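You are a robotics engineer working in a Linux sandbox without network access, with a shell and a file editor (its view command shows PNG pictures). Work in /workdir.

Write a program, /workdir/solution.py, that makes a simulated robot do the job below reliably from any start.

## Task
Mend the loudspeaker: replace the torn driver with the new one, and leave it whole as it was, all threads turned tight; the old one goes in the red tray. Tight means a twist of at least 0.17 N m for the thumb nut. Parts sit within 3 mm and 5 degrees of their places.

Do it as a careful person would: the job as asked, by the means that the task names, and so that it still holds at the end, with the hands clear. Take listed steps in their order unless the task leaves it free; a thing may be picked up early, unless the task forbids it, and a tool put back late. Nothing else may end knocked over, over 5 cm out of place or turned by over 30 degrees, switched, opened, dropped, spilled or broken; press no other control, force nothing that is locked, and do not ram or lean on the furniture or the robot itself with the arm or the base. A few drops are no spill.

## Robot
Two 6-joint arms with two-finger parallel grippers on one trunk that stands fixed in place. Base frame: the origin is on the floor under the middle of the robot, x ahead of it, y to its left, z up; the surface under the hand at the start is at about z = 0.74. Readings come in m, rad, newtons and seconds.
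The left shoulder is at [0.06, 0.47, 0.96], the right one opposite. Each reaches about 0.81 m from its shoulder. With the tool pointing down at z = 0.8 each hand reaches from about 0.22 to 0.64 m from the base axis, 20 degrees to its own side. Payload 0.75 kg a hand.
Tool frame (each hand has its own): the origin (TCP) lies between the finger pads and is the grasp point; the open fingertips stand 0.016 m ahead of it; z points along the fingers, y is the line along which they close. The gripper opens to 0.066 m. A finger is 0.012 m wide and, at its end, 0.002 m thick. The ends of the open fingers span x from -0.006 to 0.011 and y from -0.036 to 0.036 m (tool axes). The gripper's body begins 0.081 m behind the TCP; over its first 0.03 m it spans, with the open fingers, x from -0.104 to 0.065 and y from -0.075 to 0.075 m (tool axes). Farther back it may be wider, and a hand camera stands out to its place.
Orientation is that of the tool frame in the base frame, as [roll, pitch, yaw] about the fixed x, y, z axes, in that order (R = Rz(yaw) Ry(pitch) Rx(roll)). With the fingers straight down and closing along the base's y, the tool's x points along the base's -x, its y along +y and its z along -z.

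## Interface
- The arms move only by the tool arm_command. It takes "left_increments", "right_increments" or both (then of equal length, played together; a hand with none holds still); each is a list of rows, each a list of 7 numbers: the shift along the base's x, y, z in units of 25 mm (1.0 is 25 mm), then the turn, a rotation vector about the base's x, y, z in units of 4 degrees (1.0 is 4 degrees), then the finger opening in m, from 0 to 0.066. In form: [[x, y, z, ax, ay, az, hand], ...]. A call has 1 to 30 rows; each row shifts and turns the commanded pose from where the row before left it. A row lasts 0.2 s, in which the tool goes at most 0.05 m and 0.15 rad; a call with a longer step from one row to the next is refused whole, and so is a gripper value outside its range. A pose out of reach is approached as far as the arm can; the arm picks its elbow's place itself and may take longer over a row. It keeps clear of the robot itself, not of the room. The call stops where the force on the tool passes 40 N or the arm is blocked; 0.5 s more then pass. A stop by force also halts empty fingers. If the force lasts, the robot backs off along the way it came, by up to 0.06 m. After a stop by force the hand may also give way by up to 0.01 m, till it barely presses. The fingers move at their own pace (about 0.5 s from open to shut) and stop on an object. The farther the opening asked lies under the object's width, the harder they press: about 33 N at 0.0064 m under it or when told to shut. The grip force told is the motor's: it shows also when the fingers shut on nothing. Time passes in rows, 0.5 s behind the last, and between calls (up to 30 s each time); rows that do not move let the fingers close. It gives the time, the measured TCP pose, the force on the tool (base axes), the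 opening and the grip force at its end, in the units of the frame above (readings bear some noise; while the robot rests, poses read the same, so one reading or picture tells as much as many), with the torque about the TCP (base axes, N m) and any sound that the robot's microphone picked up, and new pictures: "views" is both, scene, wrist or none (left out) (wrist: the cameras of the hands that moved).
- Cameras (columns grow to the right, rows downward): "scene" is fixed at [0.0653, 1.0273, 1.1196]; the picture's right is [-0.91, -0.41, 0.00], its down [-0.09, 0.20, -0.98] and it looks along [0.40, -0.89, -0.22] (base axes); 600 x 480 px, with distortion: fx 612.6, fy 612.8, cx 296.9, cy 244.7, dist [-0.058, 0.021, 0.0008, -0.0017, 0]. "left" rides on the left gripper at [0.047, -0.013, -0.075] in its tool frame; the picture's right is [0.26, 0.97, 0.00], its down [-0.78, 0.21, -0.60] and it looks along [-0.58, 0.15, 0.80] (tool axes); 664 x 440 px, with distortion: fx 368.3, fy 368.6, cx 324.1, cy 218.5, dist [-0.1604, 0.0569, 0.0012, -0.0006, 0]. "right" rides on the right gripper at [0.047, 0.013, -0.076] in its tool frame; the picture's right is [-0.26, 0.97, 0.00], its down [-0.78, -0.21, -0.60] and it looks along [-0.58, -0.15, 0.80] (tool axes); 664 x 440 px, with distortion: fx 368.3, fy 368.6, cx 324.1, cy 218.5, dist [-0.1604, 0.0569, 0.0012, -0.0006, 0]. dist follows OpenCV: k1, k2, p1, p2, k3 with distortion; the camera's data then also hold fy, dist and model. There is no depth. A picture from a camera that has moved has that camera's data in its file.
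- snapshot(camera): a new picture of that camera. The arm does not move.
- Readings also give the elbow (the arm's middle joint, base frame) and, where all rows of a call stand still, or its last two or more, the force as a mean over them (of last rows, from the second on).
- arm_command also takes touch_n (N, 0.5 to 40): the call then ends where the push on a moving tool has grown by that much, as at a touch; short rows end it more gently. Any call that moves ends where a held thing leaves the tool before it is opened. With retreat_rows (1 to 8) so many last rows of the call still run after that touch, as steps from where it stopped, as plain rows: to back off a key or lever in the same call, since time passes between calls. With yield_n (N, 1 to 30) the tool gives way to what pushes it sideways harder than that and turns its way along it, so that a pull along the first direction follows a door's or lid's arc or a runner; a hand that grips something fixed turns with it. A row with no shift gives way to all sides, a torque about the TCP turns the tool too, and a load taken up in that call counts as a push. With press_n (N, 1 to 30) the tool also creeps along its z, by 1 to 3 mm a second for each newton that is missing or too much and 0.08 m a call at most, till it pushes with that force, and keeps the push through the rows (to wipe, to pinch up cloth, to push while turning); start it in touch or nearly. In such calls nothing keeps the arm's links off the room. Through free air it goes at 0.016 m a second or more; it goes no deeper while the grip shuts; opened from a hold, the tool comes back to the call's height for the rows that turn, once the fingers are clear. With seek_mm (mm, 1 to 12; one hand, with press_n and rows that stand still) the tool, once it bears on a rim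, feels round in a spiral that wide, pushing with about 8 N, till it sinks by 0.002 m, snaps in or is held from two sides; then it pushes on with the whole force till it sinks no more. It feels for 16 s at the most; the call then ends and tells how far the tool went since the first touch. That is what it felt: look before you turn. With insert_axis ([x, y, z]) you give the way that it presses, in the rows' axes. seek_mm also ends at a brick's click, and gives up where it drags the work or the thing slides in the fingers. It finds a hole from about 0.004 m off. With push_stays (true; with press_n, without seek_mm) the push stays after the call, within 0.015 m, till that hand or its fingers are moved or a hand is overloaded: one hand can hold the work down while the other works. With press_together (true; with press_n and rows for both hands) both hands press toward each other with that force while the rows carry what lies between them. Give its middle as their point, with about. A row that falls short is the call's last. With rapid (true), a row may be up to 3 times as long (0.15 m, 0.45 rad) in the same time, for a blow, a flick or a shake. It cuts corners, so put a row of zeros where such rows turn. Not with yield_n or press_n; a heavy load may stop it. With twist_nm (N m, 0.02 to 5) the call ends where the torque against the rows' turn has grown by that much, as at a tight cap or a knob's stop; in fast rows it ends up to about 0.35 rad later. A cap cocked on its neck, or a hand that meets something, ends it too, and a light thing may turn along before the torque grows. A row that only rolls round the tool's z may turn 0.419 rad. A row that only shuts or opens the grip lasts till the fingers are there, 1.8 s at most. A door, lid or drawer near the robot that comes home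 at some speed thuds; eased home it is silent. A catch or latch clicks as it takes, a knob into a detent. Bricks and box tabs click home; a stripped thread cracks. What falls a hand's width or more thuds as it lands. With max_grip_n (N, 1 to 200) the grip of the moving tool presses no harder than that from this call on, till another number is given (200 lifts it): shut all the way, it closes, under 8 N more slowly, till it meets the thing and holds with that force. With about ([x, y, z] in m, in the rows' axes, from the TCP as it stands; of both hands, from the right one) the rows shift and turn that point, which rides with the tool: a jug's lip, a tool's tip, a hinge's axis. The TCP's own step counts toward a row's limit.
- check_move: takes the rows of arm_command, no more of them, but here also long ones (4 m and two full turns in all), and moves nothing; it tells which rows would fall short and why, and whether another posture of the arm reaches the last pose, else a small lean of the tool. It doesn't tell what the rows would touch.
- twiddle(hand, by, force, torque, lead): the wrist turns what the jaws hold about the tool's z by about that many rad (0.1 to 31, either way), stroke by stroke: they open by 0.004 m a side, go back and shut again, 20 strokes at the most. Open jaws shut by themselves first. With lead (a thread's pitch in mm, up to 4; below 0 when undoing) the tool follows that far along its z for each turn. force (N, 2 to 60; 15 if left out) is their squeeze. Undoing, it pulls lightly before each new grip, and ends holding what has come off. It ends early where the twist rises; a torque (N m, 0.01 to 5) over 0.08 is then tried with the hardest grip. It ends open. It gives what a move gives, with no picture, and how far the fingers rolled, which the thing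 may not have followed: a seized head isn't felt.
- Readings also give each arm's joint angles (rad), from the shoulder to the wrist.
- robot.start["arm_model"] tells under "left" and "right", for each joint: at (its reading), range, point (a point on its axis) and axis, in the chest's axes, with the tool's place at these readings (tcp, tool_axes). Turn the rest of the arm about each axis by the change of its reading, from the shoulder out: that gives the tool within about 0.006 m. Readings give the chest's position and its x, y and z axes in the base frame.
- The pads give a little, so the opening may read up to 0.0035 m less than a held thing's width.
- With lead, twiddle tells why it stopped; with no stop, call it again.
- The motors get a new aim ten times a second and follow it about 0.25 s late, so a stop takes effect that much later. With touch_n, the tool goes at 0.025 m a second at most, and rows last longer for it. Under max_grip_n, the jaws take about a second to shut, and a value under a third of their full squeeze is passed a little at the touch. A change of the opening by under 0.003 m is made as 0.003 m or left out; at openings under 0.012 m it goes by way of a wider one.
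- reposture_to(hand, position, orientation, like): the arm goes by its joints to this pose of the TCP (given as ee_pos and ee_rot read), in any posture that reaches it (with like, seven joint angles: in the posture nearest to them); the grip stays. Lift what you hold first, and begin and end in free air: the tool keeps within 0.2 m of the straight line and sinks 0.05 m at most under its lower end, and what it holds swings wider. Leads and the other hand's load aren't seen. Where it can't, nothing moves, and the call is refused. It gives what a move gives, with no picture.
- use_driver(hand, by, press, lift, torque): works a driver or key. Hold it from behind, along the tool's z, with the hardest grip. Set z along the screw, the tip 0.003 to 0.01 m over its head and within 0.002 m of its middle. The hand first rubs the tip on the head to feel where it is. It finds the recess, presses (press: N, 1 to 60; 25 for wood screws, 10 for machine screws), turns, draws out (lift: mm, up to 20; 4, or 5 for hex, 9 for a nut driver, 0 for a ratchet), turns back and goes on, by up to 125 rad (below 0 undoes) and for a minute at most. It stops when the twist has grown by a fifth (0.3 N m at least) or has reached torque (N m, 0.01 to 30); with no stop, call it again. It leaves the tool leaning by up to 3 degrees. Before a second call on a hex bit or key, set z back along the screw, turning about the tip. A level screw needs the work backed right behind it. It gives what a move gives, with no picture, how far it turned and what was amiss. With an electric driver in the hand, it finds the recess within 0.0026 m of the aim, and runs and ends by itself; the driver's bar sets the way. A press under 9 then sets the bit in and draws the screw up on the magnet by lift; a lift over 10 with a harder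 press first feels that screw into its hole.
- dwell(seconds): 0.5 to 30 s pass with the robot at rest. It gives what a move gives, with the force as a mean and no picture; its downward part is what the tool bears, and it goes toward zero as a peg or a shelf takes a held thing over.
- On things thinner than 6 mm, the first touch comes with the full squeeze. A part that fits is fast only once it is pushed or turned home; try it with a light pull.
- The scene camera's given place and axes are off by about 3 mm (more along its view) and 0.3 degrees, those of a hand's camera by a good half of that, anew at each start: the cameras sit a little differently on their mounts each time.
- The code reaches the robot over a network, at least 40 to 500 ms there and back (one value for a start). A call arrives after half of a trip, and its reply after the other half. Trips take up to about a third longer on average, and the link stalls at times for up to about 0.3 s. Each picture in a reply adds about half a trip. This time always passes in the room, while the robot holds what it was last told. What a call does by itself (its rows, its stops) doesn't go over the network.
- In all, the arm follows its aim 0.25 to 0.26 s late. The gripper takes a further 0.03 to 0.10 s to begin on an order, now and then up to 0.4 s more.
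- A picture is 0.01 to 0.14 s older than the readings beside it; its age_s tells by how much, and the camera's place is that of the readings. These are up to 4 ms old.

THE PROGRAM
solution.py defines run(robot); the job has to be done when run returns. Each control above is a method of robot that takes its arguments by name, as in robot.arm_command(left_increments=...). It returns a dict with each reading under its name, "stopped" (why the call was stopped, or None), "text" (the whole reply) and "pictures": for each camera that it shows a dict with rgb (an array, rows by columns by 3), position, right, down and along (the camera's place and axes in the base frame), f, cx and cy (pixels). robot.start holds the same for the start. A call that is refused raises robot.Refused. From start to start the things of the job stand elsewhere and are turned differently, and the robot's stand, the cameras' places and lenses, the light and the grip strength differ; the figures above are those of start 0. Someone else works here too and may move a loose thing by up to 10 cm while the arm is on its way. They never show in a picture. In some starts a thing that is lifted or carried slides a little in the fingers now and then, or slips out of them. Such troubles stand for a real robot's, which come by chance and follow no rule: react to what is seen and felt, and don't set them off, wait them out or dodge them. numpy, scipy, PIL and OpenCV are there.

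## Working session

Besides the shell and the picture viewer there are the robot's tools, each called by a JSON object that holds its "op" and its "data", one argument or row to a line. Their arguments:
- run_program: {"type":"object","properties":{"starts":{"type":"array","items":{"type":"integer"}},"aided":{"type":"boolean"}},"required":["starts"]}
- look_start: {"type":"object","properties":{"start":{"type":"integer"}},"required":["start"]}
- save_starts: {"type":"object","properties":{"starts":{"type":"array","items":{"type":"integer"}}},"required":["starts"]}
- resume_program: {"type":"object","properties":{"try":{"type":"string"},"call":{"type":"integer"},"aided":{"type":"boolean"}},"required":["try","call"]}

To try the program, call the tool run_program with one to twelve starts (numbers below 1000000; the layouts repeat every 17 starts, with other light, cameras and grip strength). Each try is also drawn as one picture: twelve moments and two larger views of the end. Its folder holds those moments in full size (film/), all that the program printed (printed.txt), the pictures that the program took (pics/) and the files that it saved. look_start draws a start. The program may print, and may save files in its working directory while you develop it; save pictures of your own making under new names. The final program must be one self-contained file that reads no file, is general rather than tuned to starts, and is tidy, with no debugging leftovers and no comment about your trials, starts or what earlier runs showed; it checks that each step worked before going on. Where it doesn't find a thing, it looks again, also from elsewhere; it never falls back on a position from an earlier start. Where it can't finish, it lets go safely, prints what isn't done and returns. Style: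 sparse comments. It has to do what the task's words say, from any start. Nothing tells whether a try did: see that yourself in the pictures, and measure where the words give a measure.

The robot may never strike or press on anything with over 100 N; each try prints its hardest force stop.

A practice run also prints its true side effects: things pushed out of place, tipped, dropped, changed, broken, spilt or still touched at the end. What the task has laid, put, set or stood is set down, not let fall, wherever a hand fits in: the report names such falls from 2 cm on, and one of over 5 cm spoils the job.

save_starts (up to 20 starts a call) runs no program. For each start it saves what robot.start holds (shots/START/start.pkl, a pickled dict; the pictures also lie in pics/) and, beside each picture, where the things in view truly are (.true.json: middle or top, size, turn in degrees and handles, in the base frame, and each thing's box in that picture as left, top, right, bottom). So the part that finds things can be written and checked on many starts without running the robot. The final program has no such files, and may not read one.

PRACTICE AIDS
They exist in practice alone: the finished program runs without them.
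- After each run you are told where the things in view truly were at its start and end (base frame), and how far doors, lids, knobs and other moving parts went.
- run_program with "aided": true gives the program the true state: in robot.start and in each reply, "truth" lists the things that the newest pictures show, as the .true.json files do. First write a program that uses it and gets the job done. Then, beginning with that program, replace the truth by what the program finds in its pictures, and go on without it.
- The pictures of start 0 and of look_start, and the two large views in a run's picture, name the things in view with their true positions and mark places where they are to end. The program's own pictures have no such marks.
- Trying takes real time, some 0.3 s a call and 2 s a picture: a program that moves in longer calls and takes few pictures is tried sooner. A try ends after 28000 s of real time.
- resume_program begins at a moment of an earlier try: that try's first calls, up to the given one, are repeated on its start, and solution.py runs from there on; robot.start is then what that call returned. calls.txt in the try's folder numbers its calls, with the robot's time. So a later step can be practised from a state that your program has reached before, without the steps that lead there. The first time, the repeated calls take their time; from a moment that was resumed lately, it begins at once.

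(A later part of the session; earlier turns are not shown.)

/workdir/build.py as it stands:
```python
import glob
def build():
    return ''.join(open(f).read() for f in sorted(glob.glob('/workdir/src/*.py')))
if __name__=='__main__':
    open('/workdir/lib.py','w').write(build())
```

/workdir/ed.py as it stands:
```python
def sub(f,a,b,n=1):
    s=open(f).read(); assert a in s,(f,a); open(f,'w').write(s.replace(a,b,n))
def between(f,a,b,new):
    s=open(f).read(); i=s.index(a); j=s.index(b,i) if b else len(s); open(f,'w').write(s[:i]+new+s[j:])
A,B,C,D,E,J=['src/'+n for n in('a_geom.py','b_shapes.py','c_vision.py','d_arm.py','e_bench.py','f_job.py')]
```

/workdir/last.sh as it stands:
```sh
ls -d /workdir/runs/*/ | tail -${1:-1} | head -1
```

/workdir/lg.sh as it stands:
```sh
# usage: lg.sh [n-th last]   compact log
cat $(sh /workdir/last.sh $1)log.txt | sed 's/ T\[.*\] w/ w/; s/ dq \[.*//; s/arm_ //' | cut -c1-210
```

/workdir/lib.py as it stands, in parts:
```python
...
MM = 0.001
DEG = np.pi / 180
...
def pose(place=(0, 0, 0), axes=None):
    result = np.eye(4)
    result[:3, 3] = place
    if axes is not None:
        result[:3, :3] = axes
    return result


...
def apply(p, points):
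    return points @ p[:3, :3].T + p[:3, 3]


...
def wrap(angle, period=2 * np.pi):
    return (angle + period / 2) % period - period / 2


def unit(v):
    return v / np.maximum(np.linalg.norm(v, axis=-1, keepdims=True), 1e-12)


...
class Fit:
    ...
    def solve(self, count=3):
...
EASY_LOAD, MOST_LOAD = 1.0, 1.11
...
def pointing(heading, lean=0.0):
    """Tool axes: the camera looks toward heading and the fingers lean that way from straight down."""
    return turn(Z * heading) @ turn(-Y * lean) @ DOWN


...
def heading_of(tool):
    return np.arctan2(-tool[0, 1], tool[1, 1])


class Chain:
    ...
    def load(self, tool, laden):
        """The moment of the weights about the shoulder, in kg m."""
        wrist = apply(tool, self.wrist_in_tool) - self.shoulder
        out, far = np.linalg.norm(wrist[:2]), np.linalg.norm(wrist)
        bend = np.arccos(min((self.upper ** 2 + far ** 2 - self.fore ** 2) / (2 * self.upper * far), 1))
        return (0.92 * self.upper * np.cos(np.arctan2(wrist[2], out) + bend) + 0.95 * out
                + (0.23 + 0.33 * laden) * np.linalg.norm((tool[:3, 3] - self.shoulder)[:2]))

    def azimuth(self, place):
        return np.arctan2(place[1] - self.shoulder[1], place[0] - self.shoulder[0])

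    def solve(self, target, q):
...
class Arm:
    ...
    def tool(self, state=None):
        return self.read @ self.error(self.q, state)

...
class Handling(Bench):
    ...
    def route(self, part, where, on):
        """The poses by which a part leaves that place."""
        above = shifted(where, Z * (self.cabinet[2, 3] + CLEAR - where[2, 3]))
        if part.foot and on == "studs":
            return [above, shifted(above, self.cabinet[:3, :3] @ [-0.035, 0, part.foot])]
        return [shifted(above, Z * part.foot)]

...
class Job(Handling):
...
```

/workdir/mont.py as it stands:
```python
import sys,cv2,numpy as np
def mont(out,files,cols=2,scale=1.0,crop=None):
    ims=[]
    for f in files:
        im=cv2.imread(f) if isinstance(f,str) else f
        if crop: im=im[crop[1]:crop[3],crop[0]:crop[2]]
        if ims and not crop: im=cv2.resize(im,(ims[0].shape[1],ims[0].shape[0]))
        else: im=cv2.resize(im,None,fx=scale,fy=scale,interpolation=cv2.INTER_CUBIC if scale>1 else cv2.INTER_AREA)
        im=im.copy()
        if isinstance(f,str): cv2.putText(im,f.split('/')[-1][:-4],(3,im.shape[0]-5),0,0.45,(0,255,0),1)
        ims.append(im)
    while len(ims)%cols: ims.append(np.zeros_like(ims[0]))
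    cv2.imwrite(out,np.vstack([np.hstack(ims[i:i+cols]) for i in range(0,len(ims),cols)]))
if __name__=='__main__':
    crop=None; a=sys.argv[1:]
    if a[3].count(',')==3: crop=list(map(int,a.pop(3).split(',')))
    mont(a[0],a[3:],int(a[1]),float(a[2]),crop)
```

```bash
cd /workdir; cat src/c_vision.py; cat t19.py; ls runs
```

```text
# ---------------------------------------------------------------- pictures and fitting shapes to them

CELL = 5 * MM
MAP = np.mgrid[0.15:0.9:CELL, -0.85:0.85:CELL, 0:1].transpose(1, 2, 3, 0)[:, :, 0]


class Picture:
    """A camera's picture, with its lens and the edges in it."""

    def __init__(self, data):
        self.rgb = np.ascontiguousarray(data["rgb"])
        self.height, self.width = self.rgb.shape[:2]
        self.focal = np.array([data["f"], data.get("fy", data["f"])])
        self.centre = np.array([data["cx"], data["cy"]])
        self.dist = np.array(data.get("dist", np.zeros(5)), float)
        axes = Rotation.from_matrix(np.c_[data["right"], data["down"], data["along"]]).as_matrix()
        self.told = pose(data["position"], axes)
        self.soft = cv2.GaussianBlur(self.rgb.astype(np.float32), (0, 0), 0.6) + 25
        self.covered = np.zeros((self.height, self.width), np.uint8)
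        self.maps, self.mount, self.fingers, self.camera = {}, None, [], self.told

    def project(self, points):
        x, y = (points[:, :2] / np.maximum(points[:, 2:], 1e-3)).T.clip(-1.6, 1.6)
        k1, k2, p1, p2, k3 = self.dist
        r2 = x * x + y * y
        radial = 1 + r2 * (k1 + r2 * (k2 + r2 * k3))
        bent = np.c_[x * radial + 2 * p1 * x * y + p2 * (r2 + 2 * x * x),
                     y * radial + p1 * (r2 + 2 * y * y) + 2 * p2 * x * y]
        return bent * self.focal + self.centre

    def slopes(self, points):
        """How the pixels move with the points: an array of n by 2 by 3."""
        pixels = self.project(points)
        return np.stack([self.project(points + 1e-5 * axis) - pixels for axis in np.eye(3)], 2) / 1e-5

    def rays(self, pixels):
        pixels = np.array(pixels, float).reshape(-1, 2)
        points = np.c_[(pixels - self.centre) / self.focal, np.ones(len(pixels))]
        for _ in range(12):
            points[:, :2] += (pixels - self.project(points)) / self.focal
        return points

    def cover(self, mount, opening):
        """Marks where the fingers stand in the picture."""
        self.mount = mount
        for points in finger_points(opening):
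            seen = apply(inv(mount), points)
            seen = seen[np.abs(seen[:, :2]).max(1) < 1.55 * seen[:, 2]]
            if len(seen) > 2:
                cv2.fillConvexPoly(self.covered, cv2.convexHull(self.project(seen).astype(np.int32)), 1)
        self.covered = cv2.dilate(self.covered, np.ones((7, 7), np.uint8))
        self.fingers = [ConvexHull(apply(inv(mount), piece)).equations for piece in finger_corners(opening + 2 * MM)]

    def shows(self, points, margin=4):
        u, v = self.project(points).T
        inside = (u > margin) & (u < self.width - 1 - margin) & (v > margin) & (v < self.height - 1 - margin)
        inside &= points[:, 2] > 0.03
        clear = self.covered[(v * inside).astype(int), (u * inside).astype(int)] == 0
        if self.fingers:
            between = inside & ~clear & (apply(self.mount, points)[:, 2] < FINGERTIP)
            for planes in self.fingers:
                rate = points[between] @ planes[:, :3].T + 1e-12
                at = -planes[:, 3] / rate
                between[between] = np.where(rate < 0, at, 0).max(1) > np.where(rate > 0, at, 1).min(1)
            clear |= between
        return inside & clear

    def sample(self, image, pixels):
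        grid = pixels.astype(np.float32).reshape(len(pixels), -1, 2)
        found = cv2.remap(image, grid[..., 0], grid[..., 1], cv2.INTER_LINEAR, borderMode=cv2.BORDER_REPLICATE)
        return found.reshape(pixels.shape[:-1] + image.shape[2:])

    def unrolled(self, image, height):
        """An image of this picture's size as a map of the level plane at that height, and where that is seen."""
        points = apply(inv(self.camera), MAP.reshape(-1, 3) + Z * height)
        return (self.sample(image, self.project(points).reshape(*MAP.shape[:2], 2)),
                self.shows(points).reshape(MAP.shape[:2]))

    def edge_map(self, blur):
        """For eight directions, how near each pixel is to an edge across that direction."""
        if blur not in self.maps:
            smooth = cv2.GaussianBlur(np.log(self.soft), (0, 0), 1.0)
            gx, gy = (cv2.Sobel(smooth, cv2.CV_32F, i, 1 - i, scale=1 / 8) for i in (1, 0))
            xx, yy, xy = (gx * gx).mean(2), (gy * gy).mean(2), (gx * gy).mean(2)
            angle = np.arctan2(2 * xy, xx - yy) / 2
            size = np.sqrt(np.hypot(xx - yy, 2 * xy))
            size = np.maximum(size - 1.5 * np.median(size), 0)
            size = size / (size + 0.04) * (self.covered == 0)
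            layers = []
            for k in range(8):
                layer = (size * np.exp(-(wrap(angle - k * np.pi / 8, np.pi) / 0.3) ** 2)).astype(np.float32)
                layer = cv2.dilate(layer, np.ones((2 * int(blur / 2) + 1,) * 2, np.uint8))
                layers.append(cv2.GaussianBlur(layer, (0, 0), blur / 2))
            self.maps[blur] = np.array(layers)
        return self.maps[blur]

    def crossings(self, pixels, normals, reach):
        """Offsets along the normals at which edges cross, and their strengths from 0 to 1."""
        at = np.arange(-reach - 1.0, reach + 1.01, 0.5)
        across = normals[:, ::-1] * [1, -1]
        line = pixels[:, None] + at[None, :, None] * normals[:, None]
        profile = sum(self.sample(self.soft, line + k * across[:, None]) for k in (-1.2, 0, 1.2)) / 3
        slope = np.sqrt(((profile[:, 2:] - profile[:, :-2]) ** 2).mean(2))
        before, here, after = slope[:, :-2], slope[:, 1:-1], slope[:, 2:]
        peak = (here > before) & (here >= after)
        offsets = at[2:-2] + 0.25 * (before - after) / np.minimum(before - 2 * here + after, -1e-9) * peak
        clear = np.maximum(here / profile[:, 2:-2].mean(2) - 0.012, 0) * peak
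        return offsets, clear / (clear + 0.04)


class Outline:
    """The visible edge points of a shape in a picture, and the picture's edges near them."""

    def __init__(self, picture, shape, in_camera, others, spacing=3.0):
        self.picture = picture
        eye = inv(in_camera)[:3, 3]
        rows = shape.edges(eye)
        points = apply(in_camera, rows[:, :3])
        pixels = picture.project(points)
        ahead = picture.project(points + rows[:, 3:6] @ in_camera[:3, :3].T * shape.STEP * MM)
        keep = rows[:, 6] * spacing < np.linalg.norm(ahead - pixels, axis=1)
        keep[keep] = picture.shows(points[keep])
        for other, where in [(shape, in_camera)] + others:
            local = inv(where)
            keep[keep] = ~other.hides(local[:3, 3], apply(local, points[keep]))
        self.points, self.weights, self.pixels = rows[keep, :3], rows[keep, 7], pixels[keep]
        self.normals = unit(ahead - pixels)[keep, ::-1] * [1, -1]
        self.layers = np.round(np.arctan2(*self.normals.T[::-1]) * 8 / np.pi).astype(int) % 8
        self.offsets = self.strengths = None

    def slopes(self, in_camera):
        """How the pixels move with a nudge of the shape in its own frame."""
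        moves = self.picture.slopes(apply(in_camera, self.points)) @ in_camera[:3, :3]
        return np.concatenate([np.cross(self.points[:, None], moves), moves], 2)

    def search(self, reach):
        self.offsets, self.strengths = self.picture.crossings(self.pixels, self.normals, reach)

    def misses(self, in_camera, width):
        """For each point the way to its best edge, and how well that edge agrees, from 0 to 1."""
        moved = ((self.picture.project(apply(in_camera, self.points)) - self.pixels) * self.normals).sum(1)
        miss = self.offsets - moved[:, None]
        agree = self.strengths * np.exp(-0.5 * (miss / width) ** 2)
        best = np.arange(len(miss)), agree.argmax(1)
        return miss[best], agree[best]


def sweep(picture, shape, middle, reach, yaws, things, count):
    """Slides a shape about the level plane through a pose; gives the poses at which its edges fit best."""
    back = inv(picture.camera)
    others = [(other, back @ where) for other, where in things]
    step = 3.5 * np.linalg.norm(apply(back, middle[:3, 3])) / picture.focal[0]
    offsets = np.mgrid[-6:7, -6:7, 0:1].reshape(3, -1).T * step
    cells = int(round(reach / (13 * step)))
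    layers = picture.edge_map(4)
    layers = layers - 0.7 * layers.mean(0)
    found = []
    for cell in np.mgrid[-cells:cells + 1, -cells:cells + 1, 0:1].reshape(3, -1).T * 13 * step:
        place = apply(back, middle[:3, 3] + cell)
        if place[2] < 0.05 or np.abs(place[:2]).max() > 1.1 * place[2] + shape.size:
            continue
        for yaw in yaws:
            where = pose(middle[:3, 3] + cell, turn(Z * yaw) @ middle[:3, :3])
            outline = Outline(picture, shape, back @ where, others, 6.0)
            if len(outline.points) > 7:
                points = apply(back @ where, outline.points) + (offsets @ back[:3, :3].T)[:, None]
                u, v = (picture.project(points.reshape(-1, 3)) + 0.5).astype(int).T.reshape(2, len(offsets), -1)
                inside = (u >= 0) & (u < picture.width) & (v >= 0) & (v < picture.height)
                scores = (layers[outline.layers, v * inside, u * inside] * inside) @ outline.weights
                scores /= outline.weights.sum() + 0.3 * shape.size / step + 4
                found.append((scores.max(), shifted(where, offsets[scores.argmax()])))
    best = []
    for _, where in sorted(found, key=lambda f: -f[0]):
        if len(best) < count and all(np.linalg.norm((where - b)[:3, 3]) > 0.3 * shape.size for b in best):
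            best.append(where)
    return best


def redness(pictures, height):
    """A map with 1 where the pictures show red, -1 where they show something else, 0 where it is dark or unseen."""
    total = np.zeros(MAP.shape[:2])
    for picture in pictures:
        colours, shown = picture.unrolled(np.log(picture.soft), height)
        total += shown * np.where(colours @ [1, -2, 1] > 0.3, 1, -1 * (colours.max(2) > np.log(120)))
    return total.clip(-1, 1).astype(np.float32)


def match_rectangle(signs, size):
    """For each yaw and cell of a map of signs, how well a rectangle of that size fits there."""
    yaws = np.arange(0, 180, 6) * DEG
    grid = np.mgrid[-34:35, -34:35, 0:1].transpose(1, 2, 3, 0)[:, :, 0] * CELL
    scores = []
    for yaw in yaws:
        beyond = (np.abs(grid @ turn(Z * yaw))[..., :2] - np.array(size) / 2).max(2)
        stencil = np.where(beyond < 0, 1.0, -1.0 * (beyond < 0.025)) / (beyond < 0).sum()
        scores.append(cv2.filter2D(signs, -1, stencil, borderType=cv2.BORDER_CONSTANT))
    return yaws, np.array(scores)


def free_room(pictures, height, row):
    """A map of the distance to anything but bare table. Most of the cells that row marks are table."""
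    bare = np.zeros(MAP.shape[:2], np.uint8)
    for picture in pictures:
        smooth = cv2.GaussianBlur(np.log(picture.soft), (0, 0), 1.8)
        slope = np.hypot(*(cv2.Sobel(smooth, cv2.CV_32F, i, 1 - i, scale=1 / 8) for i in (1, 0))).max(2)
        values, shown = picture.unrolled(np.dstack([smooth, cv2.dilate(slope, np.ones((3, 3), np.uint8))]), height)
        plain = shown & (values[..., 3] < 0.035)
        if (plain & row).sum() > 50:
            off = values[..., :3] - np.median(values[plain & row, :3], axis=0)
            bare |= plain & (np.abs(off.mean(2)) < 0.22) & (np.ptp(off, axis=2) < 0.14)
    return cv2.distanceTransform(cv2.medianBlur(bare, 3), cv2.DIST_L2, 5) * CELL


class Fit:
    """Poses of cameras and things, fitted together to the edges in pictures and to what was known before."""

    EDGE_SIGMA = 1.5

    def __init__(self):
        self.poses, self.shapes, self.links, self.views = {}, {}, [], []
        self.covariance = None
        self.support = {}

    def add(self, name, where, covariance=None, shape=None, on=None):
        self.poses[name] = where if on is None else self.poses[on] @ where
        if shape is not None:
            self.shapes[name] = shape
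        if covariance is not None:
            self.link(on, name, where, covariance)

    def link(self, on, name, where, covariance):
        self.links.append((on, name, inv(where), np.linalg.inv(covariance)))

    def view(self, picture, camera, names):
        self.views.append((picture, camera, list(names)))

    def between(self, a, b):
        return inv(self.poses[a]) @ self.poses[b]

    def columns(self, name):
        at = 6 * list(self.poses).index(name)
        return slice(at, at + 6)

    def relative_slopes(self, a, b):
        slopes = np.zeros((6, 6 * len(self.poses)))
        slopes[:, self.columns(b)] = np.eye(6)
        if a is not None:
            slopes[:, self.columns(a)] = -adjoint(self.between(b, a))
        return slopes

    def doubt(self, a, b):
        slopes = self.relative_slopes(a, b)
        return slopes @ self.covariance @ slopes.T

    def outlines(self, spacing=3.0):
        found = []
        for picture, camera, names in self.views:
            placed = {name: (shape, self.between(camera, name)) for name, shape in self.shapes.items()}
            for name in names:
                outline = Outline(picture, *placed[name], [v for k, v in placed.items() if k != name], spacing)
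                if len(outline.points) > 2:
                    found.append((camera, name, outline))
        return found

    def priors(self):
        size = 6 * len(self.poses)
        matrix, vector, cost = np.eye(size) * 1e-3, np.zeros(size), 0.0
        for on, name, back, information in self.links:
            miss = six_of(back @ (self.poses[name] if on is None else self.between(on, name)))
            slopes = self.relative_slopes(on, name)
            matrix += slopes.T @ information @ slopes
            vector -= slopes.T @ information @ miss
            cost += miss @ information @ miss
        return matrix, vector, cost

    def step(self, change):
        self.poses = {name: p @ nudge(change[self.columns(name)]) for name, p in self.poses.items()}

    def refine(self, widths=(3.0, 1.5, 1.0)):
        """Returns the total agreement of the edges, less the strain on the links."""
        outlines = []
        for width in widths:
            outlines = self.outlines()
            for _, _, outline in outlines:
                outline.search(np.ceil(2.5 * width + 1))
            for _ in range(4):
                matrix, vector, _ = self.priors()
                for camera, name, outline in outlines:
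                    in_camera = self.between(camera, name)
                    miss, agree = outline.misses(in_camera, width)
                    weights = agree * outline.weights / (self.EDGE_SIGMA * max(width, 1)) ** 2
                    own = np.einsum("ni,nij->nj", outline.normals, outline.slopes(in_camera))
                    slopes = self.relative_slopes(camera, name)
                    matrix += slopes.T @ (own.T * weights) @ own @ slopes
                    vector += slopes.T @ (own.T @ (weights * miss))
                self.covariance = np.linalg.inv(matrix)
                self.step(self.covariance @ vector)
        self.support = {name: np.zeros(2) for name in self.shapes}
        for camera, name, outline in outlines:
            agree = outline.misses(self.between(camera, name), widths[-1])[1]
            self.support[name] += [agree @ outline.weights, outline.weights.sum()]
        return sum(s[0] for s in self.support.values()) - self.priors()[2]

    def share(self, name):
        found, sought = self.support[name]
        return found / max(sought, 1e-9)

    def guesses(self, count, rng):
        """Tries many poses that the links allow against blurred edge maps; returns the most promising."""
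        matrix, vector, _ = self.priors()
        root = np.linalg.cholesky(np.linalg.inv(matrix))
        self.step(np.linalg.solve(matrix, vector))
        outlines = self.outlines(spacing=8.0)
        if not outlines:
            return [np.zeros(len(root))]
        moves = [o.slopes(self.between(c, n)) @ self.relative_slopes(c, n) @ root for c, n, o in outlines]
        stacked = np.concatenate(moves).reshape(-1, len(root))
        power, ways = np.linalg.eigh(stacked.T @ stacked / len(stacked) * 2)
        ways, reach = ways[:, power > 0.3], np.sqrt(power[power > 0.3])
        if not len(reach) or reach.max() < 2.5:
            return [np.zeros(len(root))]
        moves = [(m @ ways).astype(np.float32) for m in moves]

        def scores(tries, blur):
            total = -0.25 * (tries ** 2).sum(1)
            for (_, _, outline), move in zip(outlines, moves):
                picture = outline.picture
                at = (outline.pixels[:, :, None] + 0.5).astype(np.float32) + move @ tries.T.astype(np.float32)
                u = at[:, 0].clip(0, picture.width - 1).astype(int)
                v = at[:, 1].clip(0, picture.height - 1).astype(int)
                total += outline.weights @ picture.edge_map(blur)[outline.layers[:, None], v, u]
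            return total

        def distinct(tries, values, most, apart):
            chosen = []
            for t in tries[np.argsort(-values)[:400]]:
                if len(chosen) < most and all(np.linalg.norm((t - c) * reach) > apart for c in chosen):
                    chosen.append(t)
            return np.array(chosen)

        tries = np.vstack([np.zeros(len(reach)), rng.normal(size=(2500, len(reach))) * 1.2])
        seeds = distinct(tries, scores(tries, 8), 10, 7)
        for blur, stride in (8, 4), (8, 2.5), (4, 2), (4, 1.3), (2, 1), (2, 0.6):
            tries = seeds[:, None] + rng.normal(size=(len(seeds), 90, len(reach))) * np.minimum(stride / reach, 0.6)
            tries[:, 0] = seeds
            values = scores(tries.reshape(-1, len(reach)), blur).reshape(len(seeds), -1)
            seeds = tries[np.arange(len(seeds)), values.argmax(1)]
        return [root @ ways @ t for t in distinct(seeds, values.max(1), count, 2.5)]

    def solve(self, count=3):
        results = []
        changes = self.guesses(count, np.random.default_rng(0))
        start = self.poses
        for change in changes:
            self.poses = start
            self.step(change)
            results.append((self.refine(), self.poses, self.covariance, self.support))
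        score, self.poses, self.covariance, self.support = max(results, key=lambda r: r[0])
        return score
from viz import *
import types
S=pickle.load(open('shots/0/start.pkl','rb'))
b=Job(types.SimpleNamespace(start=S))
def G(arm,T,laden=True):
    q=arm.chain.solve(T,[arm.chain.azimuth(T[:3,3]),.5,1.2,0,1.0,0])
    t,ax,pts=arm.chain.frames(q); u=turn(Z*q[0])@X; u=unit((pts[4]-arm.chain.shoulder)*[1,1,0])
    rr=np.array([(p-arm.chain.shoulder)@u for p in(pts[2],pts[4],t[:3,3])])
    return rr@[.92,.95,.23+.33*laden]
for p,s in zip(b.nuts+b.sleeves,[(-52,67),(-52,-67),(-70,28),(-70,-28)]): p.on='baffle'; p.where=pose(np.r_[s,0]*MM)
b.guard.on='lost'; part=b.torn
arm=b.arms[0]
for cab in (0.41,0.05),(0.46,0.1),(0.41,0),(0.46,0.05),(0.41,-.05),(0.46,0),(0.46,-.05),(0.46,-.1),(0.51,-.1):
    b.calibration.set_cabinet(level((*cab,.85)),.001,.001,.001)
    src=b.place_of(part); az=arm.chain.azimuth(src[:3,3])
    print(cab,'reach %.3f az %.0f'%(np.linalg.norm((src[:3,3]-arm.chain.shoulder)[:2]),az/DEG))
    for hold in 3,6:
      for h in (-30,-40,-50):
        o=[]
        for lean in range(10,66,5):
            g=holding(Z*hold*MM,pointing(h*DEG,lean*DEG))
            if min(arm.chain.slack(p@g) for p in b.route(part,src,'studs'))<.01: o.append('    -      '); continue
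            o.append('%d:%.2f/%3.0f'%(lean,max(G(arm,p@g) for p in [src]+b.route(part,src,'studs')),b.clearance(part,src@g,.032)/MM))
        if hold==3: print('  ',hold,h,*o)
print('self clearance')
for lean in range(20,70,5):
    print(lean,[round(min(Shape.gap(types.SimpleNamespace(size=.08,solids=part.shape.solids[:3]),apply(holding(Z*hold*MM,pointing(-40*DEG,lean*DEG)),hand_points(w))) for w in(.02,.032))/MM,1) for hold in(3,6,9)])
002_start0
003_start0
004_start0
005_start0
006_start0
007_start0
008_start0
009_start0
010_start0
011_start0
012_start0
013_start0
014_start0
015_start0
016_start0
017_start0
018_start0
019_start1
019_start8
020_start8
021_start1
022_start1
022_start10
023_start1
023_start10
023_start11
023_start16
023_start5
023_start8
024_start0
024_start1
024_start15
024_start16
024_start2
024_start3
024_start4
024_start5
024_start6
024_start7
024_start8
024_start9
025_start0
026_start0
027_start1
028_start1
029_start1
030_start0
030_start1
030_start2
031_start0
032_start0
033_start1
```

```bash
cd /workdir; cat > t20.py <<'E'
from viz import *
import types
S=pickle.load(open('shots/0/start.pkl','rb'))
print(S['arm_model']['left']['range'])
b=Job(types.SimpleNamespace(start=S)); arm=b.arms[0]; c=arm.chain
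def limbs(self,tool):
    wrist = apply(tool, self.wrist_in_tool) - self.shoulder
    far=np.linalg.norm(wrist)
    rise=np.arcsin(wrist[2]/far)+np.arccos(min((self.upper ** 2 + far ** 2 - self.fore ** 2) / (2 * self.upper * far), 1))
    return self.upper*(np.cos(rise)*unit(wrist*[1,1,0])+np.sin(rise)*Z),wrist
for reach in .3,.4,.5,.6,.65:
  for z in .79,.85,.95:
    o=[]
    for lean in 0,20,30,42:
      for off in (0,40) if lean else (0,):
        T=pose(c.shoulder*[1,1,0]+[reach,0,z],pointing(off*DEG,lean*DEG))
        q=c.solve(T,[0,.4,1.4,0,1.3,0]); e,w=limbs(c,T)
        o.append('%d/%d: %4.0f %4.0f r%4.0f|'%(lean,off,q[4]/DEG,np.arccos(unit(w-e)@T[:3,2])/DEG,q[3]/DEG))
    print(reach,z,*o)
E
python3 t20.py; sh lg.sh | tail -30
```

```text
[[-3.05433, 3.05433], [-1.81514, 1.22173], [0.0, 0.0], [0.03491, 3.10669], [-3.05433, 3.05433], [-1.8326, 2.19911], [-3.05433, 3.05433]]
0.3 0.79 0/0:   35   35 r  -0| 20/0:    6    6 r  -0| 20/40:   21   21 r -48| 30/0:  -11   11 r   0| 30/40:   25   25 r -81| 42/0:  -35   35 r   0| 42/40:   37   38 r-101|
0.3 0.85 0/0:   47   47 r  -0| 20/0:   21   21 r  -0| 20/40:   32   32 r -29| 30/0:    6    6 r  -0| 30/40:   31   31 r -54| 42/0:  -14   14 r   0| 42/40:   37   38 r -79|
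0.3 0.95 0/0:   68   67 r   0| 20/0:   45   45 r  -0| 20/40:   53   53 r -19| 30/0:   33   33 r  -0| 30/40:   49   49 r -33| 42/0:   17   17 r  -0| 42/40:   49   49 r -53|
0.4 0.79 0/0:   45   45 r  -0| 20/0:   16   16 r  -0| 20/40:   28   28 r -33| 30/0:   -1    1 r   1| 30/40:   26   26 r -62| 42/0:  -21   22 r   0| 42/40:   34   34 r -91|
0.4 0.85 0/0:   55   55 r   0| 20/0:   27   27 r  -0| 20/40:   37   37 r -25| 30/0:   11   11 r  -0| 30/40:   33   33 r -46| 42/0:   -8    8 r   0| 42/40:   35   35 r -75|
0.4 0.95 0/0:   72   72 r   0| 20/0:   46   46 r  -0| 20/40:   54   54 r -18| 30/0:   32   32 r  -0| 30/40:   48   48 r -32| 42/0:   14   14 r  -0| 42/40:   44   44 r -53|
0.5 0.79 0/0:   59   59 r   0| 20/0:   27   27 r  -0| 20/40:   38   38 r -23| 30/0:   11   11 r  -0| 30/40:   32   32 r -45| 42/0:   -9    9 r   0| 42/40:   33   33 r -75|
0.5 0.85 0/0:   67   67 r   0| 20/0:   36   36 r  -0| 20/40:   46   46 r -20| 30/0:   20   20 r  -0| 30/40:   39   39 r -37| 42/0:    1    1 r  -1| 42/40:   36   36 r -63|
0.5 0.95 0/0:   83   83 r   0| 20/0:   52   52 r  -0| 20/40:   61   61 r -16| 30/0:   37   37 r  -0| 30/40:   52   52 r -28| 42/0:   18   18 r  -0| 42/40:   46   46 r -48|
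0.6 0.79 0/0:   85   85 r   0| 20/0:   43   43 r  -0| 20/40:   54   54 r -17| 30/0:   26   26 r  -0| 30/40:   44   44 r -32| 42/0:    5    5 r  -0| 42/40:   38   38 r -56|
0.6 0.85 0/0:  102   99 r   0| 20/0:   51   51 r  -0| 20/40:   61   61 r -16| 30/0:   33   33 r  -0| 30/40:   50   50 r -28| 42/0:   13   13 r  -0| 42/40:   42   42 r -49|
0.6 0.95 0/0:  605  108 r   0| 20/0:   66   66 r   0| 20/40:   76   76 r -14| 30/0:   48   48 r  -0| 30/40:   63   63 r -24| 42/0:   28   28 r  -0| 42/40:   52   52 r -40|
0.65 0.79 0/0:  554   93 r  -0| 20/0:   56   56 r   0| 20/40:   69   69 r -15| 30/0:   35   35 r  -0| 30/40:   54   54 r -27| 42/0:   14   14 r  -0| 42/40:   44   44 r -47|
0.65 0.85 0/0:  635   98 r   0| 20/0:   63   63 r   0| 20/40:   79   79 r -14| 30/0:   42   42 r  -0| 30/40:   60   60 r -25| 42/0:   21   21 r  -0| 42/40:   48   48 r -42|
0.65 0.95 0/0:  700  106 r   0| 20/0:   79   87 r   0| 20/40:  144   92 r-176| 30/0:   58   58 r   0| 30/40:   77   77 r -22| 42/0:   35   35 r  -0| 42/40:   59   59 r -36|
  #166 t323 repo l n1 d[0 0 0] r0  -> [403.8 259.8 968.8] F[-0.5 -0.2 -6.6] w20.3 g33
  #167 t324 l n3 d[  2.6   2.9 -11.7] r6  -> [406.2 262.3 967. ] F[-2.   1.  -3.9] w20.3 g33
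      miss [0.4 0.2 1.7] [ 0.1 -0.4  0.1]
  look #168 l 1.6s cab 0.70/115 jump [-0.10 -0.02  0.03 |   0.36  -0.29   0.87] td:0.51/855 
      held torn driver [-14.17 40.33 -38.33 |   3.39  -0.03  12.83] in cab [ 0.29  0.34 14.59 | -47.77 303.84 104.50]
  #170 t328 l n16 d[   3.     8.5 -148.7] r3  -> [409.2 264.1 890.8] F[ 0.6  0.1 -2.9] w20.3 g33 left hand out of reach, approached as far as the arm can: row 9 (row 9: the arm can't take that pose from this po
PRINT Trying again, as the left arm fell short: out of reach
  #171 t333 l n24 d[-2.6 -6.7 93.4] r5  -> [403.7 261.2 966.3] F[ 0.5  0.  -7. ] w20.3 g33
      miss [ 2.4 -0.6  3.7] [ 0.6 -0.3 -0.7]
  look #172 l 1.7s cab 0.68/115 jump [ 0.00  0.09 -0.02 |  -0.30  -0.06  -0.05] ln:0.78/18 td:0.52/855 
      held torn driver [-14.16 40.43 -38.29 |   3.51  -0.06  12.83] in cab [-0.27  0.54  9.79 | -51.48 302.25 102.70]
RECOVER torn driver held [-0.27  0.54 10.09 | 404.32 254.61 952.23]
     TRUTH new driver [0.432, -0.281, 0.774] -102.0 0
     TRUTH torn driver [0.407, 0.252, 0.939] -80.0 0
     TRUTH loudspeaker cabinet [0.46, -0.05, 0.816] -90.0 0
  #174 t335 repo l n1 d[0 0 0] r0  -> [403.8 260.4 968.9] F[ 0.2 -0.5 -6.6] w20.3 g33
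  #175 t336 l n3 d[  2.4   2.6 -12. ] r6  -> [405.9 262.3 967.3] F[-0.9  1.9 -4.3] w20.3 g33
      miss [0.8 0.4 1.5] [-0.  -0.3 -0.1]
  look #176 l 1.7s cab 0.71/114 jump [-0.01  0.00  0.05 |   0.26   0.02   0.03] td:0.51/854 
      held torn driver [-14.17 40.39 -38.30 |   3.51  -0.05  12.80] in cab [ 0.23  0.20 14.79 | -47.95 303.74 105.06]
  #178 t340 l n16 d[   3.9   10.  -148.7] r3  -> [408.5 263.7 892.1] F[ 0.6 -0.7 -2.3] w20.3 g33 left hand out of reach, approached as far as the arm can: row 9 (row 9: the arm can't take that pose from this po
PRINT TROUBLE in 5 discard torn driver the left arm fell short: out of reach
     TRUTH new driver [0.432, -0.281, 0.774] -102.0 0
     TRUTH spacer sleeve [0.389, -0.022, 0.861] -105.0 0
     TRUTH spacer sleeve [0.391, -0.079, 0.861] -90.0 0
     TRUTH speaker guard [0.424, -0.517, 0.749] -105.0 0
     TRUTH thumb nut [0.408, 0.016, 0.857] 135.0 0
     TRUTH thumb nut [0.407, -0.119, 0.857] 134.0 0
     TRUTH torn driver [0.407, 0.25, 0.864] -81.0 5
     TRUTH loudspeaker cabinet [0.46, -0.05, 0.816] -90.0 0
```

```bash
cd /workdir; cat > e1.py <<'E'
from ed import *
between(D,'    def load(self, tool, laden):','    def azimuth','''    def limbs(self, tool):
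        """The level way toward the wrist, and where the elbow and the wrist are from the shoulder."""
        wrist = apply(tool, self.wrist_in_tool) - self.shoulder
        out, far = unit(wrist * [1, 1, 0]), np.linalg.norm(wrist)
        fold = np.arccos(min((self.upper ** 2 + far ** 2 - self.fore ** 2) / (2 * self.upper * far), 1))
        slope = np.arcsin(wrist[2] / far) + fold
        return out, self.upper * (out * np.cos(slope) + Z * np.sin(slope)), wrist

    def load(self, tool, laden):
        """The moment of the weights about the shoulder, in kg m."""
        out, elbow, wrist = self.limbs(tool)
        return out @ (0.92 * elbow + 0.95 * wrist + (0.23 + 0.33 * laden) * (tool[:3, 3] - self.shoulder))

    def bend(self, tool):
        """The angle between the forearm and the fingers. A straight wrist can't steer."""
        _, elbow, wrist = self.limbs(tool)
        return np.arccos(np.clip(unit(wrist - elbow) @ tool[:3, 2], -1, 1))

''')
between(J,'''            slack = min(arm.chain.slack(p @ grasp) for p in self.route''','''        best = np.inf, None
        for cost, turned''','''            tools = [p @ grasp for p in [turned, *self.route(part, turned, on)]]
            slack = min(map(arm.chain.slack, tools)) / MM
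            if slack > 7:
                off = wrap(heading_of(tools[0]) - arm.chain.azimuth(where[:3, 3]))
                load = max(arm.chain.load(tool, part.foot > 0) for tool in tools)
                bend = min(map(arm.chain.bend, np.linspace(*tools[:2], 4))) / DEG
                strain = 0.3 * max(35 - slack, 0) + 5 * max(15 - slack, 0) + 400 * max(load - EASY_LOAD, 0)
                options.append((3 * off ** 2 + strain + 0.1 * max(28 - bend, 0) ** 2, turned))
''')
E
python3 e1.py; python3 build.py; cat solution.py; for s in 15 16; do grep -n "=====\|PRINT\|RECOVER" runs/024_start$s/log.txt | tail -12; done
```

```text
import sys; sys.path.insert(0,'/workdir')
from harness import *
def run(robot):
    rec,b=resume_any(robot,'024_start*/ck_4.pkl')
    go(rec,b,5,6)
168:===== 2 take_off_guard guard
211:===== 3 take_off_sleeve left sleeve
251:===== 4 take_off_sleeve right sleeve
295:===== 5 discard torn driver
344:===== 6 put_on new driver
351:PRINT Trying again, as the new driver is not where it should be
361:RECOVER new driver table [-0.25 -0.17 73.00 | 429.96 -194.73 788.66]
370:PRINT Trying again, as the new driver is not where it should be
380:RECOVER new driver table [-0.22 -0.12 72.96 | 429.84 -194.91 788.12]
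389:PRINT Trying again, as the new driver is not where it should be
399:RECOVER new driver table [-0.26 -0.10 72.92 | 429.66 -195.16 787.85]
408:PRINT TROUBLE in 6 put_on new driver the new driver is not where it should be
169:===== 2 take_off_guard guard
219:===== 3 take_off_sleeve left sleeve
265:===== 4 take_off_sleeve right sleeve
307:===== 5 discard torn driver
358:===== 6 put_on new driver
365:PRINT Trying again, as the new driver is not where it should be
373:RECOVER new driver table [ 0.06 -0.10 -129.04 | 434.33 -117.06 788.21]
381:PRINT Trying again, as the new driver is not where it should be
389:RECOVER new driver table [ 0.14 -0.19 -129.06 | 434.40 -117.26 788.34]
397:PRINT Trying again, as the new driver is not where it should be
405:RECOVER new driver table [ 0.08 -0.14 -129.07 | 434.20 -117.18 788.27]
413:PRINT TROUBLE in 6 put_on new driver the new driver is not where it should be
```

```bash
cd /workdir; sed -n '/===== 6 /,$p' runs/024_start15/log.txt | sed 's/ T\[.*\] w/ w/; s/ dq \[.*//; s/arm_ //' | cut -c1-200 | head -50; grep "found" runs/024_start1[56]/log.txt
```

```text
===== 6 put_on new driver
--- grasp new driver right cost 43 lean 32 rel 30 heading 103 gap 20.0 slack 177 0.3s
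  #181 t378 repo l n1 d[0 0 0] r0  -> [ 269.4  404.  1020.4] F[ 2.  -0.1  0.5] w32.2 g0
  #182 t384 r n30 d[156.  201.  -46.7] r90  -> [ 420.4 -209.4  965.9] F[-3.1 -0.8 -0.1] w35.8 g0
  #183 t386 r n2 d[ 5.2  6.7 -1.6] r3  -> [ 426.2 -201.7  963.5] F[-3.  -1.7 -0.8] w35.8 g0
      miss [-1.4  2.2  0.9] [0.4 0.1 0. ]
  look #184 r 1.7s cab 0.64/226 jump [ 0.58  0.19  0.66 |  -0.26   3.22   3.06] ln:0.56/28 rn:0.64/48 ls:0.70/29 rs:0.72/38
PRINT Trying again, as the new driver is not where it should be
  #185 t387 r n2 d[0. 0. 0.] r0  -> [ 427.1 -200.9  963.8] F[-1.3 -0.6  0.2] w31.9 g0
  look #186 r 1.5s cab 0.66/207 jump [ 0.03 -0.08 -0.07 |   0.03   0.03  -0.15] ln:0.57/28 rn:0.66/48 ls:0.70/29 rs:0.72/38
  #187 t395 r n30 d[-62.7 -25.8 -22.6] r73  -> [ 364.2 -226.5  934.8] F[ 3.4  1.7 -0.4] w65.9 g0
  #188 t396 r n1 d[0. 0. 0.] r0  -> [ 364.3 -226.6  935.2] F[ 2.8  2.2 -0.1] w65.9 g0
      miss [1.2 1.9 2.2] [ 0.   0.2 -0. ]
  look #189 r 2.0s cab 0.69/100 jump [ 0.24 -0.07 -0.18 |   0.87   0.86   1.50] 
    seek #189 new driver 0.09 [ 0.18  0.19  0.73 | 465.48  49.57 847.19] moved [ 0.18  0.19 -0.00 |   0.71  -0.90  -2.55]
    seek #189 new driver 0.72 [-0.26 -0.17 72.99 | 429.97 -194.72 788.65] moved [-0.30  0.01  0.69 |  -0.15   1.35   0.91]
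    seek #189 new driver 0.72 [-0.25 -0.17 73.00 | 429.96 -194.73 788.66] moved [-0.28  0.02 -2.00 |  -1.30  -4.15   0.92]
RECOVER new driver table [-0.25 -0.17 73.00 | 429.96 -194.73 788.66]
     TRUTH new driver [0.425, -0.195, 0.774] -17.0 0
     TRUTH torn driver [0.408, 0.359, 0.779] -60.0 0
     TRUTH loudspeaker cabinet [0.46, 0.049, 0.816] -90.0 0
--- grasp new driver right cost 43 lean 32 rel 30 heading 103 gap 20.0 slack 176 0.3s
  #190 t405 r n30 d[62.3 25.4 23.7] r73  -> [ 423.8 -201.9  963.5] F[-1.6 -0.2  0.4] w35.8 g0
  #191 t406 r n1 d[0. 0. 0.] r0  -> [ 424.1 -201.8  963.6] F[-2.  -0.9  0.1] w35.8 g0
      miss [2.2 1.6 1.8] [-0.3 -0.4 -0.4]
  look #192 r 1.4s cab 0.65/212 jump [ 0.16 -0.01  0.12 |  -0.78   0.36   0.41] ln:0.57/28 rn:0.65/48 ls:0.67/29 rs:0.73/38
PRINT Trying again, as the new driver is not where it should be
  #193 t408 r n2 d[0. 0. 0.] r0  -> [ 424.9 -201.6  963.5] F[-2.8 -1.1 -0.2] w31.9 g0
  look #194 r 1.8s cab 0.66/207 jump [ 0.07 -0.01  0.00 |  -0.12   0.07   0.10] ln:0.53/28 rn:0.64/48 ls:0.67/29 rs:0.73/37
  #195 t415 r n30 d[-60.7 -24.2 -23.8] r73  -> [ 366.6 -226.3  935.1] F[3.1 1.9 0.1] w65.9 g0
  #196 t416 r n1 d[0. 0. 0.] r0  -> [ 366.6 -226.4  935.1] F[ 2.8  2.1 -0.1] w65.9 g0
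      miss [0.6 2.9 2.3] [-0.   0.4  0.1]
  look #197 r 1.3s cab 0.70/99 jump [ 0.20 -0.05 -0.16 |   0.96   0.42   1.12] 
    seek #197 new driver 0.00 [ 0.00  0.00  0.67 | 464.83  50.41 848.98] moved [ 0.00  0.00 -0.00 |  -0.02   0.01  -0.02]
    seek #197 new driver 0.72 [-0.22 -0.12 72.96 | 429.84 -194.91 788.12] moved [-0.23  0.03  0.67 |  -0.21   0.06   1.12]
    seek #197 new driver 0.13 [-0.07 -0.04 -169.62 | 461.66 -107.51 786.90] moved [ 0.02 -0.05  0.79 |   0.08  -0.22  -0.10]
RECOVER new driver table [-0.22 -0.12 72.96 | 429.84 -194.91 788.12]
     TRUTH new driver [0.425, -0.195, 0.774] -17.0 0
     TRUTH torn driver [0.408, 0.359, 0.779] -60.0 0
     TRUTH loudspeaker cabinet [0.46, 0.049, 0.816] -90.0 0
--- grasp new driver right cost 43 lean 32 rel 30 heading 103 gap 20.0 slack 177 0.3s
  #198 t426 r n30 d[60.7 24.  23.8] r73  -> [ 422.4 -202.7  962.3] F[-3.2 -1.3  0.7] w35.8 g0
  #199 t427 r n1 d[0. 0. 0.] r0  -> [ 422.6 -202.6  962.4] F[-2.6 -0.9 -0.1] w35.8 g0
      miss [3.8 1.2 3.1] [-0.2 -0.7 -0.5]
  look #200 r 1.4s cab 0.66/204 jump [ 0.13 -0.04  0.06 |  -0.35   0.21   0.35] ln:0.57/29 rn:0.66/48 ls:0.68/29 rs:0.73/37
PRINT Trying again, as the new driver is not where it should be
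  #201 t429 r n2 d[0. 0. 0.] r0  -> [ 423.7 -202.   962.8] F[-1.8 -0.7  0.1] w31.9 g0
  look #202 r 1.5s cab 0.66/203 jump [ 0.07 -0.01  0.02 |  -0.24   0.20   0.23] ln:0.52/29 rn:0.68/48 ls:0.65/29 rs:0.74/37
  #203 t436 r n30 d[-60.6 -23.9 -23.8] r73  -> [ 367.7 -225.9  935.6] F[ 3.1  2.3 -0.3] w65.9 g0
  #204 t437 r n1 d[0. 0. 0.] r0  -> [ 367.6 -226.   935.7] F[2.9 2.1 0. ] w65.9 g0
runs/024_start15/log.txt:  found new driver table [-0.17  0.05 73.05 | 422.76 -195.65 788.32]
runs/024_start15/log.txt:  found red tray table [ 0.01 -0.13 104.27 | 409.46 358.64 740.60]
runs/024_start16/log.txt:  found new driver table [ 0.02 -0.29 -129.21 | 430.30 -112.71 787.62]
runs/024_start16/log.txt:  found red tray table [-0.51 -0.30 109.01 | 422.90 393.99 737.07]
```

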